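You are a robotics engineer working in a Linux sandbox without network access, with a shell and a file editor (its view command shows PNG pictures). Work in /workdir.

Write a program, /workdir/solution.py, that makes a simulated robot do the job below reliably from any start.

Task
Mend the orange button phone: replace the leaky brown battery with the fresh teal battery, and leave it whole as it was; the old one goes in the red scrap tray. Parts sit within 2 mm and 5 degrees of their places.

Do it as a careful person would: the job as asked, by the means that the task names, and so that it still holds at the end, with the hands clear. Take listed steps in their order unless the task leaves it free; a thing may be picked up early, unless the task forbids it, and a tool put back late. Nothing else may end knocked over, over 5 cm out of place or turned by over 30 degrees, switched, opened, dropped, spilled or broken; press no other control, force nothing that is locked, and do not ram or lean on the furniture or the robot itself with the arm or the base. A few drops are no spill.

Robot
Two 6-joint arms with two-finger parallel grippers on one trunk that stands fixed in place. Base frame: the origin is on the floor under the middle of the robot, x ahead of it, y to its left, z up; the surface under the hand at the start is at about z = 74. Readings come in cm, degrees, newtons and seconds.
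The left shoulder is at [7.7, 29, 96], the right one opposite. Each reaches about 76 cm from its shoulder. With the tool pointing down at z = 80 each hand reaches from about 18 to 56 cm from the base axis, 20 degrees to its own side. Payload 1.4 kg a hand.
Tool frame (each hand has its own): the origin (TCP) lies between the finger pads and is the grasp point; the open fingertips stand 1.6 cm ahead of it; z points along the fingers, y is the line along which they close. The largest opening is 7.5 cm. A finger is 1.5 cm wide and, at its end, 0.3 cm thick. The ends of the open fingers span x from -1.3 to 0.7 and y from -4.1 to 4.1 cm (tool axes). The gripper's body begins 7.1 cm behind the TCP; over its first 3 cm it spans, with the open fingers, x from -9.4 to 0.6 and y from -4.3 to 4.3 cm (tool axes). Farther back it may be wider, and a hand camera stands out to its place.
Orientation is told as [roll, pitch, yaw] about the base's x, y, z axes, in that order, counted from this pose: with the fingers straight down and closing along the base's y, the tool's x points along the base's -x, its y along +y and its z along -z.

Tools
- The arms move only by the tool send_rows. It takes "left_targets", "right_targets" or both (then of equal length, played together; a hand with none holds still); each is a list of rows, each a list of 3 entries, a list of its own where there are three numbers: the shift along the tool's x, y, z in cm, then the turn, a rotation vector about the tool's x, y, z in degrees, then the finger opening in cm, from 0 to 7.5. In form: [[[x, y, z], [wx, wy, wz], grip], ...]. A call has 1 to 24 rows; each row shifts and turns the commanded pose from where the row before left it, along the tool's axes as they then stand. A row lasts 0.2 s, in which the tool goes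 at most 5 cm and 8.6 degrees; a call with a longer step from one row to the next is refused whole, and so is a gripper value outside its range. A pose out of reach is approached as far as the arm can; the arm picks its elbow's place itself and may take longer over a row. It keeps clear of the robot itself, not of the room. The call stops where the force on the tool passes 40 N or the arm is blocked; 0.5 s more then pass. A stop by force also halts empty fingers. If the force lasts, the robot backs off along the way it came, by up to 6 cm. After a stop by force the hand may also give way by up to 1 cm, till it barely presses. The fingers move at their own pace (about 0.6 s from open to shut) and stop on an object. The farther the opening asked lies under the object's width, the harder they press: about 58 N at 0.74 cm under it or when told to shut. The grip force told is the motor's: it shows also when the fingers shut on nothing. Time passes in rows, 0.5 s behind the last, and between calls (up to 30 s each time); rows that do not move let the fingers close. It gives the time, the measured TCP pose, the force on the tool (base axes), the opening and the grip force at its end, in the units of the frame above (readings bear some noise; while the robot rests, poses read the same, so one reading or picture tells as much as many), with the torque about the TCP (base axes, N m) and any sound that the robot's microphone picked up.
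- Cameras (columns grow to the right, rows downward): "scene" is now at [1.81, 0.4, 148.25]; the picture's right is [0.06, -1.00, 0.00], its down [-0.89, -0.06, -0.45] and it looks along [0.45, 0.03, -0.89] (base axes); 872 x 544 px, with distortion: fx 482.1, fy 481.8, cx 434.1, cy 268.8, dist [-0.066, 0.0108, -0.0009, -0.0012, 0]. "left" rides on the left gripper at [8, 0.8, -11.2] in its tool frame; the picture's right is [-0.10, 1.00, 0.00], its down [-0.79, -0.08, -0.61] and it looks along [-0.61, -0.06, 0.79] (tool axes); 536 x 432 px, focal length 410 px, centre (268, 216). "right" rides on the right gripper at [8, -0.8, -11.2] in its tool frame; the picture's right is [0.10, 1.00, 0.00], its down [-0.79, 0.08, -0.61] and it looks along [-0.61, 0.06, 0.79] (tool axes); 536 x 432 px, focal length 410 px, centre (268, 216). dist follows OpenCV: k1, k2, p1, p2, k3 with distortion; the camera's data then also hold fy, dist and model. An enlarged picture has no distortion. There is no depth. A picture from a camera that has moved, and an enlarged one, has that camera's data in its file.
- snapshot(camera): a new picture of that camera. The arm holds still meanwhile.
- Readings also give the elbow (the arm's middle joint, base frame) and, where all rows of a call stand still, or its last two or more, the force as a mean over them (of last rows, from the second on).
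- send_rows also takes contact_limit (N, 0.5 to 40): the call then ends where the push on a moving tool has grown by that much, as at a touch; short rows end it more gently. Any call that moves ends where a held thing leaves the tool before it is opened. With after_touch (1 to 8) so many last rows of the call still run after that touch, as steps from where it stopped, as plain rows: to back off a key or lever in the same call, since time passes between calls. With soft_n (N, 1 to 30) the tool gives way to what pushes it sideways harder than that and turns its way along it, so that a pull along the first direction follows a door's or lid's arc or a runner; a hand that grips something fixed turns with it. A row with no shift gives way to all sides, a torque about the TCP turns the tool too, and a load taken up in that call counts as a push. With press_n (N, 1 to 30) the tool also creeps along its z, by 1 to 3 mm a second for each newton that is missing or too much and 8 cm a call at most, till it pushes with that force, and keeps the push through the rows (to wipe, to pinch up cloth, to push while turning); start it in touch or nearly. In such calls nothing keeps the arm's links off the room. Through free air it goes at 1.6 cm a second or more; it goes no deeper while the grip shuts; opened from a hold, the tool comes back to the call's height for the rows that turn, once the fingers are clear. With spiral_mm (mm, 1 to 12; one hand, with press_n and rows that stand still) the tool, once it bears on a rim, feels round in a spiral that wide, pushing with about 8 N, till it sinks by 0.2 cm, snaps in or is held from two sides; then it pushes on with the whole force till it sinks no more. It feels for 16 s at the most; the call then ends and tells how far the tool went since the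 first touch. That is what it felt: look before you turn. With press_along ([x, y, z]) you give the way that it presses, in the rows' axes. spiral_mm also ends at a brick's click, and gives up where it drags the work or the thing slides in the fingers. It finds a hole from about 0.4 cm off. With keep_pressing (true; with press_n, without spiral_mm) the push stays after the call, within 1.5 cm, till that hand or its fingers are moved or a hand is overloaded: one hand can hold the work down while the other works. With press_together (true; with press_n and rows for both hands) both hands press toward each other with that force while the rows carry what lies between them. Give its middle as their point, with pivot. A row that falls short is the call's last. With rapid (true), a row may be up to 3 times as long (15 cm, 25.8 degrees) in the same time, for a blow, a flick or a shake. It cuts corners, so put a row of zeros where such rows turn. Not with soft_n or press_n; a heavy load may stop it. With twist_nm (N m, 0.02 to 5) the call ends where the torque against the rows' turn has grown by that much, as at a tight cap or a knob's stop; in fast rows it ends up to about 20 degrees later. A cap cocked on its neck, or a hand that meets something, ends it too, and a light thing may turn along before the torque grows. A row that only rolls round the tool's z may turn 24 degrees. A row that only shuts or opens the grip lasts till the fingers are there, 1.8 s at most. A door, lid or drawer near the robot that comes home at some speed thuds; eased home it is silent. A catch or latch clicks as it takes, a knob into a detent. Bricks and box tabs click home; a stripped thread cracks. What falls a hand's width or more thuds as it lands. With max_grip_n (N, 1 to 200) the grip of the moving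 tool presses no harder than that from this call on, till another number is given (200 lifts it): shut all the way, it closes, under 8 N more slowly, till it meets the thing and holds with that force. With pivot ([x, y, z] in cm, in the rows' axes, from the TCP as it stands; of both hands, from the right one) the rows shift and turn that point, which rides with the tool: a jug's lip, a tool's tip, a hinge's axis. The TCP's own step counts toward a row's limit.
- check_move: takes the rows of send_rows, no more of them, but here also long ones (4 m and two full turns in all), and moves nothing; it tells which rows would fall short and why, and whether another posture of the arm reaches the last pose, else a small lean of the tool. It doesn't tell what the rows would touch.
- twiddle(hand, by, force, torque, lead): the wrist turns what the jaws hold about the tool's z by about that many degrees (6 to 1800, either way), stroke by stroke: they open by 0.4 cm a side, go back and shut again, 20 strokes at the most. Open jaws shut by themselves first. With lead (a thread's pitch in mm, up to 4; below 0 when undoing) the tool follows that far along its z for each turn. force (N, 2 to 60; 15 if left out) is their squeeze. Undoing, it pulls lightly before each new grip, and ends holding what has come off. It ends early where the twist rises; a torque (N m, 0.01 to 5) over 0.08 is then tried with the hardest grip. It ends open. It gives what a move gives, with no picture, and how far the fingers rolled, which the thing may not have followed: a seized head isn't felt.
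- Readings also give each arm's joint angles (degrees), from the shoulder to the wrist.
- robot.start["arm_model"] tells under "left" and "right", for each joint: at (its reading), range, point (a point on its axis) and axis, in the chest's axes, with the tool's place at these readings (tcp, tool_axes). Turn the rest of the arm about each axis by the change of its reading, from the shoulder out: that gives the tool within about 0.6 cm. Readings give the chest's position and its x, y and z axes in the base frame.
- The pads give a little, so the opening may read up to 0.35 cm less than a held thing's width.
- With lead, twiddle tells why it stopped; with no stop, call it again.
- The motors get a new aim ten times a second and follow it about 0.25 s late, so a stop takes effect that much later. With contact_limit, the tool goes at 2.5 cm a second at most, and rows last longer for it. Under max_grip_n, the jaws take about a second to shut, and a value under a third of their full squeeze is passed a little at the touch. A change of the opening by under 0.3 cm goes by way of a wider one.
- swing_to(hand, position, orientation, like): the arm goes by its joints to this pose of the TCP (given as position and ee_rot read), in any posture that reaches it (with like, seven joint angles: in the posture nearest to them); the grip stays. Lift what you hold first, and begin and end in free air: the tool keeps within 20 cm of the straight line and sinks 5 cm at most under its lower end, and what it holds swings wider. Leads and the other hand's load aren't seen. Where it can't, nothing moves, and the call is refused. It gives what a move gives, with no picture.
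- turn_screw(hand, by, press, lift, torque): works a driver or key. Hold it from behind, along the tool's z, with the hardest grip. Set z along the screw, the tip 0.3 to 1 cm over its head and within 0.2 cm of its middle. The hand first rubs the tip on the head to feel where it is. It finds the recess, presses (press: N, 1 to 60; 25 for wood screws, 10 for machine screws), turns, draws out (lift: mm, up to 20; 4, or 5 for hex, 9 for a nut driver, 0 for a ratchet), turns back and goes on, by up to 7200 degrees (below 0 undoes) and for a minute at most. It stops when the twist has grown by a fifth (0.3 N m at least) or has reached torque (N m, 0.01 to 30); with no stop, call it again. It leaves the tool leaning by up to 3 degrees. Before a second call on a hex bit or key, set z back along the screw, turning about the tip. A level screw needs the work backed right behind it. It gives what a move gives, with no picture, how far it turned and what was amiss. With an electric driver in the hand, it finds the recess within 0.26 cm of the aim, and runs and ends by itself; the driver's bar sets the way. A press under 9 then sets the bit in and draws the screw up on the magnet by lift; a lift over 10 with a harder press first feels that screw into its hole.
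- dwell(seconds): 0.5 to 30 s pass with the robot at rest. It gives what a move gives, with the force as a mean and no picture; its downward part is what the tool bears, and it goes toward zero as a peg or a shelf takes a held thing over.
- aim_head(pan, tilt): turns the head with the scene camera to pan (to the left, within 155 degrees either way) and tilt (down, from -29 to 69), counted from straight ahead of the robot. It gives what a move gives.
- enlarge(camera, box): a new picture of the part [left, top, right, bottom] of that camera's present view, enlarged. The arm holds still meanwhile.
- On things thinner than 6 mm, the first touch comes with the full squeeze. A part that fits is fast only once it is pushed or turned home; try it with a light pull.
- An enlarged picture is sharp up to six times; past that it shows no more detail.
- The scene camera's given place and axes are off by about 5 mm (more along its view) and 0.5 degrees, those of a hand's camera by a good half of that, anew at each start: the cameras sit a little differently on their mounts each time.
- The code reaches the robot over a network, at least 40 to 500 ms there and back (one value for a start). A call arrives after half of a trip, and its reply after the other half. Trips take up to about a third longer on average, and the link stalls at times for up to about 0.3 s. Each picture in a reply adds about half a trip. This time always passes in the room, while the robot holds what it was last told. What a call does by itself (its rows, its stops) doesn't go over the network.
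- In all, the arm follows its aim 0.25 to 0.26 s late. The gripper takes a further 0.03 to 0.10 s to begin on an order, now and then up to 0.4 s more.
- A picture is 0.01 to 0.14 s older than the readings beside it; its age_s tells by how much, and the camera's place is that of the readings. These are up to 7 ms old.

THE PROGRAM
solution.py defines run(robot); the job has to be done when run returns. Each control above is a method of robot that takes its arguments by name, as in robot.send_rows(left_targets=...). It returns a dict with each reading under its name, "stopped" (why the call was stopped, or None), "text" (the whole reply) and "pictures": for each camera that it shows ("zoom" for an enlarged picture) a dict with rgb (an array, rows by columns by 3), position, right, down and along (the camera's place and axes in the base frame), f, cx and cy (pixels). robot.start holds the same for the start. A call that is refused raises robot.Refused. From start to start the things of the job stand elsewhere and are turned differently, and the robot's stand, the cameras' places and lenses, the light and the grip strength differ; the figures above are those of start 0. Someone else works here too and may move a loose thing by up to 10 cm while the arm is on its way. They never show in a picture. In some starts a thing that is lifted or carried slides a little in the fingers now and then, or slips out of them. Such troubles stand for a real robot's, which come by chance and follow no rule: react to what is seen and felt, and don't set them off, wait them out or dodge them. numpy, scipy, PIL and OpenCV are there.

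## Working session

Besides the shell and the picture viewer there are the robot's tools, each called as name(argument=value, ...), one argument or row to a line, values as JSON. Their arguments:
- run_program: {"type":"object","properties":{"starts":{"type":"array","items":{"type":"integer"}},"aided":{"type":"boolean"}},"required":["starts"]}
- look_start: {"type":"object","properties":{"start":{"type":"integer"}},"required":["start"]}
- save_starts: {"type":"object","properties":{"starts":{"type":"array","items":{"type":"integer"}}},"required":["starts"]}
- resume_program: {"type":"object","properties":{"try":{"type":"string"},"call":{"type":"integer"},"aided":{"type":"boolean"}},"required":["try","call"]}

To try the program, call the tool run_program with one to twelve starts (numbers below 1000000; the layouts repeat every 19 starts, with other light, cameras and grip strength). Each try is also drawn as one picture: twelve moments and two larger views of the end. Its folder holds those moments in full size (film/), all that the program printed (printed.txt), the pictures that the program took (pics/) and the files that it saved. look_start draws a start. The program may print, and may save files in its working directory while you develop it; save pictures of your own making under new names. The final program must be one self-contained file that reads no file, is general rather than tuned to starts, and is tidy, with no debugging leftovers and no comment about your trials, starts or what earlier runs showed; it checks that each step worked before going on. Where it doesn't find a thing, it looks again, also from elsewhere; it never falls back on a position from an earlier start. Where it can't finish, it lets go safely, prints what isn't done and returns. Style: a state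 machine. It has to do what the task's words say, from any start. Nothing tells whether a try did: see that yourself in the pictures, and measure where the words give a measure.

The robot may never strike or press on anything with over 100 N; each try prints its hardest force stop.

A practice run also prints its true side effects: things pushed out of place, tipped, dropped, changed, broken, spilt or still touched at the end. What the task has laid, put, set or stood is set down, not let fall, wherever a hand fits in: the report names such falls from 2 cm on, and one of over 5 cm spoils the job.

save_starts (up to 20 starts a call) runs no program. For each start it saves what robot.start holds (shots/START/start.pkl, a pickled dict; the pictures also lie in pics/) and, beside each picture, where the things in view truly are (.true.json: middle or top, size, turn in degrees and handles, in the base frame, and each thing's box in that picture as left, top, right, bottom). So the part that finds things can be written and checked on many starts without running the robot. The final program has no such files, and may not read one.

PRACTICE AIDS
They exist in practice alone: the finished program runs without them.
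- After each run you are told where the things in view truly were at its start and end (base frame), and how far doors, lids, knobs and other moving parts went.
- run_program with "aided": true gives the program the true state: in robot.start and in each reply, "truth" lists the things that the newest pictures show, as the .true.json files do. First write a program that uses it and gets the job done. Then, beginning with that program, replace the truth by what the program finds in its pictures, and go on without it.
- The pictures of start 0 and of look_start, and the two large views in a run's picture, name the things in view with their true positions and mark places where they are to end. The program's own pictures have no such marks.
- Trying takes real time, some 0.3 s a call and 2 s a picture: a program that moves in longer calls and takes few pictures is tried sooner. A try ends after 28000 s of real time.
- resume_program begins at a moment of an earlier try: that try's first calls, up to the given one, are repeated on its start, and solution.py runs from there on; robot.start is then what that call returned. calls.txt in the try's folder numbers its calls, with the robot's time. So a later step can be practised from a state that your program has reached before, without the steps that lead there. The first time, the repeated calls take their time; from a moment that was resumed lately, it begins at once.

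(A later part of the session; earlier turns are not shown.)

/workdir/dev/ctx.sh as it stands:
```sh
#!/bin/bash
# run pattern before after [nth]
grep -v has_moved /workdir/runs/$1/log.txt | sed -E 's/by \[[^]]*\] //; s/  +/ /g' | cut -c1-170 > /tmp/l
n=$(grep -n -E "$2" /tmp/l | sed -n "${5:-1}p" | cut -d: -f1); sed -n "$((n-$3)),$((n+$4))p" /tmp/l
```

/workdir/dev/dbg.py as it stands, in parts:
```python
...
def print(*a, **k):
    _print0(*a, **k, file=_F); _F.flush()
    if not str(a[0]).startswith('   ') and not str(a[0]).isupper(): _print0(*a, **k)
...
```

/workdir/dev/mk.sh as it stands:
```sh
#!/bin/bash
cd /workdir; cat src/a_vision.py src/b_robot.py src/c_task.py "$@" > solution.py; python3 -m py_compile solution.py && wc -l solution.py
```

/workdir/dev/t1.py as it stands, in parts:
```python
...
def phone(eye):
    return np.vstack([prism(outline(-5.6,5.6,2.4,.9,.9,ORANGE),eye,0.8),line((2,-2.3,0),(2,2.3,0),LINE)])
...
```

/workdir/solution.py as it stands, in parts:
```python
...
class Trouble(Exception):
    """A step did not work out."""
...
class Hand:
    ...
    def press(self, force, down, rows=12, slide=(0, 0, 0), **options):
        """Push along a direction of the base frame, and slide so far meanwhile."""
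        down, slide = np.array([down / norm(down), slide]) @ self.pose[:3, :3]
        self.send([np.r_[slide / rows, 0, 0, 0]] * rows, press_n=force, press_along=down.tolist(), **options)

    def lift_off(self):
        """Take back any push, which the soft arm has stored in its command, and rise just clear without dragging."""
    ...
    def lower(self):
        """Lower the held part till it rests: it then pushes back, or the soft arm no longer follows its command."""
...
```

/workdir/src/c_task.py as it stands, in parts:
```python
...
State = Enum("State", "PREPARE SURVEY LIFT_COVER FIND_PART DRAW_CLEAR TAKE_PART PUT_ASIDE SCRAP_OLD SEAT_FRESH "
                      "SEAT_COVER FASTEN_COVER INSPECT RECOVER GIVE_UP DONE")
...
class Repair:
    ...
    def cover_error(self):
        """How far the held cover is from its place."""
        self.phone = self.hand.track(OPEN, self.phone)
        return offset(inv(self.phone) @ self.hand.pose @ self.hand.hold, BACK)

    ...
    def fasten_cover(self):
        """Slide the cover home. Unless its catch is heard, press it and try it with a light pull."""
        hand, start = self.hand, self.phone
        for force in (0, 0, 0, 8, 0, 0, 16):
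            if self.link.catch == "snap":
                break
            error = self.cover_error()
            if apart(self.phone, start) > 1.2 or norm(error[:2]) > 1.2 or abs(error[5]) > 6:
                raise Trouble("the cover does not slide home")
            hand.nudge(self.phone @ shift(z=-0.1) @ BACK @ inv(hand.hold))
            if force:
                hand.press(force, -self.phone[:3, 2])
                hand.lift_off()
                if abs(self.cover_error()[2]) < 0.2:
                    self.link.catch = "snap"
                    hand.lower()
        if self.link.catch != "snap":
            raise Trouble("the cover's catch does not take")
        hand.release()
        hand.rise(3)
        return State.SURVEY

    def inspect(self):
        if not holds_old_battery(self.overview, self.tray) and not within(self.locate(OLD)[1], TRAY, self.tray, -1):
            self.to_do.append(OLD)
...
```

run_program(
  starts=[228,229,230,231,232,233,234,235,236,237,238,239],
  aided=true,
)

```text
start 228: the program ran to its end; ended at 275 s after 203 calls; force stops 0; side effects: none; picture: runs/058_start228/film.png
truly, at the start (base frame, cm): orange button phone middle [37.4, -5.7, 75.3], turned -124.0 degrees; fresh teal battery middle [38.5, -13.6, 75.6], turned -122.0 degrees; orange battery cover middle [35.9, -4.7, 75.7], turned -124.0 degrees; scrap top [33.9, 23.1, 74.4], turned -90.0 degrees; red scrap tray middle [33.9, 23.1, 75.5], turned -90.0 degrees; blue repair pad middle [39.2, -6.7, 74.6], turned -122.0 degrees
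truly, at the end (base frame, cm): orange button phone middle [36.5, -6.1, 75.3], turned -125.0 degrees; orange battery cover middle [35.1, -5.1, 75.7], turned -125.0 degrees; leaky brown battery middle [34.9, 23.8, 74.7], turned -91.0 degrees; scrap top [33.9, 23.1, 74.4], turned -91.0 degrees; red scrap tray middle [33.9, 23.1, 75.5], turned -91.0 degrees; blue repair pad middle [39.1, -6.7, 74.6], turned -122.0 degrees
The phone has its fresh battery and is closed; the old battery is in the scrap tray.
pictures 81

start 229: the program ran to its end; ended at 231 s after 192 calls; force stops 0; side effects: none; picture: runs/058_start229/film.png
truly, at the start (base frame, cm): orange button phone middle [37.1, -4.2, 75.3], turned -127.0 degrees; fresh teal battery middle [37.8, -16.9, 75.6], turned -115.0 degrees; orange battery cover middle [35.7, -3.2, 75.7], turned -127.0 degrees; scrap top [27.7, 19.2, 74.4], turned -91.0 degrees; red scrap tray middle [27.7, 19.2, 75.5], turned -91.0 degrees; blue repair pad middle [37.7, -10.0, 74.6], turned -115.0 degrees; battery leaflet middle [69.7, -0.2, 87.3], turned -95.0 degrees
truly, at the end (base frame, cm): orange button phone middle [36.9, -4.0, 75.3], turned -128.0 degrees; orange battery cover middle [35.5, -2.9, 75.7], turned -128.0 degrees; leaky brown battery middle [28.3, 19.2, 74.7], turned -113.0 degrees; scrap top [27.7, 19.2, 74.4], turned -91.0 degrees; red scrap tray middle [27.7, 19.2, 75.5], turned -91.0 degrees; blue repair pad middle [37.7, -10.0, 74.6], turned -115.0 degrees
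The phone has its fresh battery and is closed; the old battery is in the scrap tray.
pictures 77

start 230: the program ran to its end; ended at 301 s after 218 calls; force stops 0; side effects: none; picture: runs/058_start230/film.png
truly, at the start (base frame, cm): orange button phone middle [42.8, -2.8, 75.3], turned -113.0 degrees; fresh teal battery middle [46.6, -13.8, 75.6], turned -98.0 degrees; orange battery cover middle [41.2, -2.1, 75.7], turned -113.0 degrees; scrap top [56.4, 14.7, 74.4], turned -77.0 degrees; blue repair pad middle [44.5, -7.2, 74.6], turned -98.0 degrees; red scrap tray middle [56.4, 14.7, 75.5], turned -77.0 degrees
truly, at the end (base frame, cm): orange button phone middle [42.6, -2.8, 75.3], turned -113.0 degrees; orange battery cover middle [40.9, -2.1, 75.7], turned -113.0 degrees; leaky brown battery middle [57.9, 15.7, 74.7], turned -92.0 degrees; scrap top [56.4, 14.7, 74.4], turned -77.0 degrees; blue repair pad middle [44.5, -7.2, 74.6], turned -98.0 degrees; red scrap tray middle [56.4, 14.7, 75.5], turned -77.0 degrees
The phone has its fresh battery and is closed; the old battery is in the scrap tray.
pictures 84

start 231: the program ran to its end; ended at 263 s after 199 calls; force stops 0; side effects: none; picture: runs/058_start231/film.png
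truly, at the start (base frame, cm): orange button phone middle [38.1, -11.9, 75.3], turned -75.0 degrees; fresh teal battery middle [39.3, -17.6, 75.6], turned -72.0 degrees; orange battery cover middle [36.4, -12.4, 75.7], turned -75.0 degrees; scrap top [37.7, 18.1, 74.4], turned -111.0 degrees; blue repair pad middle [34.5, -12.6, 74.6], turned -72.0 degrees; red scrap tray middle [37.7, 18.1, 75.5], turned -111.0 degrees; battery leaflet middle [63.7, -12.1, 87.3], turned -87.0 degrees
truly, at the end (base frame, cm): orange button phone middle [37.6, -10.9, 75.3], turned -76.0 degrees; orange battery cover middle [35.9, -11.3, 75.7], turned -76.0 degrees; leaky brown battery middle [36.9, 16.5, 74.7], turned -39.0 degrees; scrap top [37.7, 18.1, 74.4], turned -112.0 degrees; red scrap tray middle [37.7, 18.1, 75.5], turned -112.0 degrees; blue repair pad middle [34.5, -12.6, 74.6], turned -72.0 degrees
The phone has its fresh battery and is closed; the old battery is in the scrap tray.
pictures 80

start 232: the program ran to its end; ended at 284 s after 228 calls; force stops 0; side effects: none; picture: runs/058_start232/film.png
truly, at the start (base frame, cm): orange button phone middle [38.1, -7.1, 75.3], turned -136.0 degrees; fresh teal battery middle [38.9, -19.4, 75.6], turned -118.0 degrees; orange battery cover middle [36.8, -5.9, 75.7], turned -136.0 degrees; scrap top [45.0, 19.9, 74.4], turned -127.0 degrees; blue repair pad middle [39.1, -12.5, 74.6], turned -118.0 degrees; red scrap tray middle [45.0, 19.9, 75.5], turned -127.0 degrees; battery leaflet middle [69.5, -14.0, 87.3], turned -92.0 degrees
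truly, at the end (base frame, cm): orange button phone middle [39.0, -6.6, 75.3], turned -140.0 degrees; orange battery cover middle [37.9, -5.2, 75.7], turned -140.0 degrees; leaky brown battery middle [45.4, 21.1, 74.7], turned -87.0 degrees; scrap top [45.0, 19.9, 74.4], turned -127.0 degrees; red scrap tray middle [45.0, 19.9, 75.5], turned -127.0 degrees; blue repair pad middle [39.1, -12.5, 74.6], turned -118.0 degrees
The phone has its fresh battery and is closed; the old battery is in the scrap tray.
pictures 87

start 233: the program ran to its end; ended at 304 s after 204 calls; force stops 0; side effects: none; picture: runs/058_start233/film.png
truly, at the start (base frame, cm): orange button phone middle [42.8, -4.7, 75.3], turned -71.0 degrees; fresh teal battery middle [47.5, -12.9, 75.6], turned -59.0 degrees; orange battery cover middle [41.1, -5.3, 75.7], turned -71.0 degrees; scrap top [48.6, 25.4, 74.4], turned -63.0 degrees; blue repair pad middle [41.7, -9.1, 74.6], turned -59.0 degrees; red scrap tray middle [48.6, 25.4, 75.5], turned -63.0 degrees
truly, at the end (base frame, cm): orange button phone middle [42.7, -5.3, 75.3], turned -63.0 degrees; orange battery cover middle [41.1, -6.1, 75.7], turned -63.0 degrees; leaky brown battery middle [50.3, 24.6, 74.7], turned -91.0 degrees; scrap top [48.6, 25.4, 74.4], turned -63.0 degrees; red scrap tray middle [48.6, 25.4, 75.5], turned -63.0 degrees; blue repair pad middle [41.8, -9.1, 74.6], turned -59.0 degrees
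The phone has its fresh battery and is closed; the old battery is in the scrap tray.
pictures 80

start 234: the program ran to its end; ended at 267 s after 197 calls; force stops 0; side effects: none; picture: runs/058_start234/film.png
truly, at the start (base frame, cm): orange button phone middle [41.1, -11.3, 75.3], turned -71.0 degrees; fresh teal battery middle [49.3, -21.3, 75.6], turned -81.0 degrees; orange battery cover middle [39.4, -11.9, 75.7], turned -71.0 degrees; scrap top [33.2, 10.1, 74.4], turned -92.0 degrees; red scrap tray middle [33.2, 10.1, 75.5], turned -92.0 degrees; blue repair pad middle [45.4, -15.6, 74.6], turned -81.0 degrees; battery leaflet middle [73.1, -18.0, 87.3], turned -96.0 degrees
truly, at the end (base frame, cm): orange button phone middle [40.7, -11.3, 75.3], turned -70.0 degrees; fresh teal battery middle [39.3, -11.9, 75.6], turned -70.0 degrees; orange battery cover middle [39.0, -11.9, 75.7], turned -70.0 degrees; leaky brown battery middle [33.5, 10.2, 74.7], turned -139.0 degrees; scrap top [33.2, 10.1, 74.4], turned -92.0 degrees; red scrap tray middle [33.2, 10.1, 75.5], turned -92.0 degrees; blue repair pad middle [45.4, -15.6, 74.6], turned -81.0 degrees
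The phone has its fresh battery and is closed; the old battery is in the scrap tray.
pictures 79

start 235: the program ran to its end; ended at 301 s after 213 calls; force stops 0; side effects: none; picture: runs/058_start235/film.png
truly, at the start (base frame, cm): orange button phone middle [50.0, -6.2, 75.3], turned -100.0 degrees; fresh teal battery middle [45.8, -14.0, 75.6], turned -113.0 degrees; orange battery cover middle [48.2, -5.9, 75.7], turned -100.0 degrees; scrap top [58.2, 16.9, 74.4], turned -97.0 degrees; blue repair pad middle [45.5, -7.1, 74.6], turned -113.0 degrees; red scrap tray middle [58.2, 16.9, 75.5], turned -97.0 degrees
truly, at the end (base frame, cm): orange button phone middle [50.1, -7.1, 75.3], turned -98.0 degrees; orange battery cover middle [48.3, -6.9, 75.7], turned -97.0 degrees; leaky brown battery middle [58.7, 17.5, 74.7], turned -93.0 degrees; scrap top [58.2, 16.9, 74.4], turned -97.0 degrees; blue repair pad middle [45.5, -7.1, 74.6], turned -113.0 degrees; red scrap tray middle [58.2, 16.9, 75.5], turned -97.0 degrees
The phone has its fresh battery and is closed; the old battery is in the scrap tray.
pictures 86

start 236: the program ran to its end; ended at 451 s after 314 calls; force stops 0; side effects: none; picture: runs/058_start236/film.png
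truly, at the start (base frame, cm): orange button phone middle [31.0, -16.6, 75.3], turned -128.0 degrees; fresh teal battery middle [29.8, -29.6, 75.6], turned -125.0 degrees; orange battery cover middle [29.6, -15.5, 75.7], turned -128.0 degrees; scrap top [26.4, 6.1, 74.4], turned -55.0 degrees; red scrap tray middle [26.4, 6.1, 75.5], turned -55.0 degrees; blue repair pad middle [30.8, -22.8, 74.6], turned -125.0 degrees; battery leaflet middle [65.6, -15.9, 87.3], turned -85.0 degrees
truly, at the end (base frame, cm): orange button phone middle [30.2, -16.4, 75.3], turned -126.0 degrees; fresh teal battery middle [29.1, -15.6, 75.6], turned -126.0 degrees; orange battery cover middle [28.8, -15.3, 75.7], turned -126.0 degrees; leaky brown battery middle [26.8, 5.8, 74.7], turned -92.0 degrees; scrap top [26.4, 6.1, 74.4], turned -55.0 degrees; blue repair pad middle [30.8, -22.8, 74.6], turned -125.0 degrees; red scrap tray middle [26.4, 6.1, 75.5], turned -55.0 degrees
  trouble: the cover has moved
  trouble: the cover's catch does not take
The phone has its fresh battery and is closed; the old battery is in the scrap tray.
pictures 128

start 237: the program ran to its end; ended at 317 s after 223 calls; force stops 0; side effects: none; picture: runs/058_start237/film.png
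truly, at the start (base frame, cm): orange button phone middle [38.0, -1.7, 75.3], turned -85.0 degrees; fresh teal battery middle [45.1, -8.6, 75.6], turned -75.0 degrees; orange battery cover middle [36.2, -1.9, 75.7], turned -85.0 degrees; scrap top [25.4, 19.5, 74.4], turned -71.0 degrees; blue repair pad middle [40.6, -3.4, 74.6], turned -75.0 degrees; red scrap tray middle [25.4, 19.5, 75.5], turned -71.0 degrees; battery leaflet middle [68.6, -6.1, 87.3], turned -84.0 degrees
truly, at the end (base frame, cm): orange button phone middle [37.8, 0.2, 75.3], turned -88.0 degrees; orange battery cover middle [36.0, 0.2, 75.7], turned -88.0 degrees; leaky brown battery middle [25.7, 19.1, 74.7], turned -89.0 degrees; scrap top [25.3, 19.5, 74.4], turned -71.0 degrees; red scrap tray middle [25.3, 19.5, 75.5], turned -71.0 degrees; blue repair pad middle [40.6, -3.4, 74.6], turned -75.0 degrees
The phone has its fresh battery and is closed; the old battery is in the scrap tray.
pictures 85

start 238: the program ran to its end; ended at 240 s after 201 calls; force stops 0; side effects: none; picture: runs/058_start238/film.png
truly, at the start (base frame, cm): orange button phone middle [39.6, -19.3, 75.3], turned -81.0 degrees; fresh teal battery middle [49.0, -25.5, 75.6], turned -75.0 degrees; orange battery cover middle [37.8, -19.6, 75.7], turned -81.0 degrees; scrap top [38.9, 5.0, 74.4], turned -103.0 degrees; red scrap tray middle [38.9, 5.0, 75.5], turned -103.0 degrees; blue repair pad middle [44.5, -20.3, 74.6], turned -75.0 degrees
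truly, at the end (base frame, cm): orange button phone middle [39.9, -21.0, 75.3], turned -80.0 degrees; fresh teal battery middle [38.4, -21.3, 75.6], turned -80.0 degrees; orange battery cover middle [38.1, -21.3, 75.7], turned -80.0 degrees; leaky brown battery middle [38.5, 5.1, 74.7], turned -138.0 degrees; scrap top [38.9, 5.0, 74.4], turned -103.0 degrees; blue repair pad middle [44.5, -20.3, 74.6], turned -75.0 degrees; red scrap tray middle [38.9, 5.0, 75.5], turned -103.0 degrees
The phone has its fresh battery and is closed; the old battery is in the scrap tray.
pictures 82

start 239: the program ran to its end; ended at 337 s after 225 calls; force stops 0; side effects: none; picture: runs/058_start239/film.png
truly, at the start (base frame, cm): orange button phone middle [42.0, -8.7, 75.3], turned -114.0 degrees; fresh teal battery middle [41.6, -16.2, 75.6], turned -105.0 degrees; orange battery cover middle [40.4, -8.0, 75.7], turned -114.0 degrees; blue repair pad middle [40.3, -9.5, 74.6], turned -105.0 degrees; red scrap tray middle [40.6, 16.3, 75.5], turned -84.0 degrees; battery leaflet middle [66.7, -10.3, 87.3], turned -92.0 degrees
truly, at the end (base frame, cm): orange button phone middle [41.5, -7.8, 75.3], turned -112.0 degrees; orange battery cover middle [39.8, -7.1, 75.7], turned -112.0 degrees; leaky brown battery middle [41.4, 16.3, 74.7], turned -87.0 degrees; scrap top [40.6, 16.3, 74.4], turned -84.0 degrees; red scrap tray middle [40.6, 16.3, 75.5], turned -84.0 degrees; blue repair pad middle [40.3, -9.4, 74.6], turned -105.0 degrees
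The phone has its fresh battery and is closed; the old battery is in the scrap tray.
pictures 88
```

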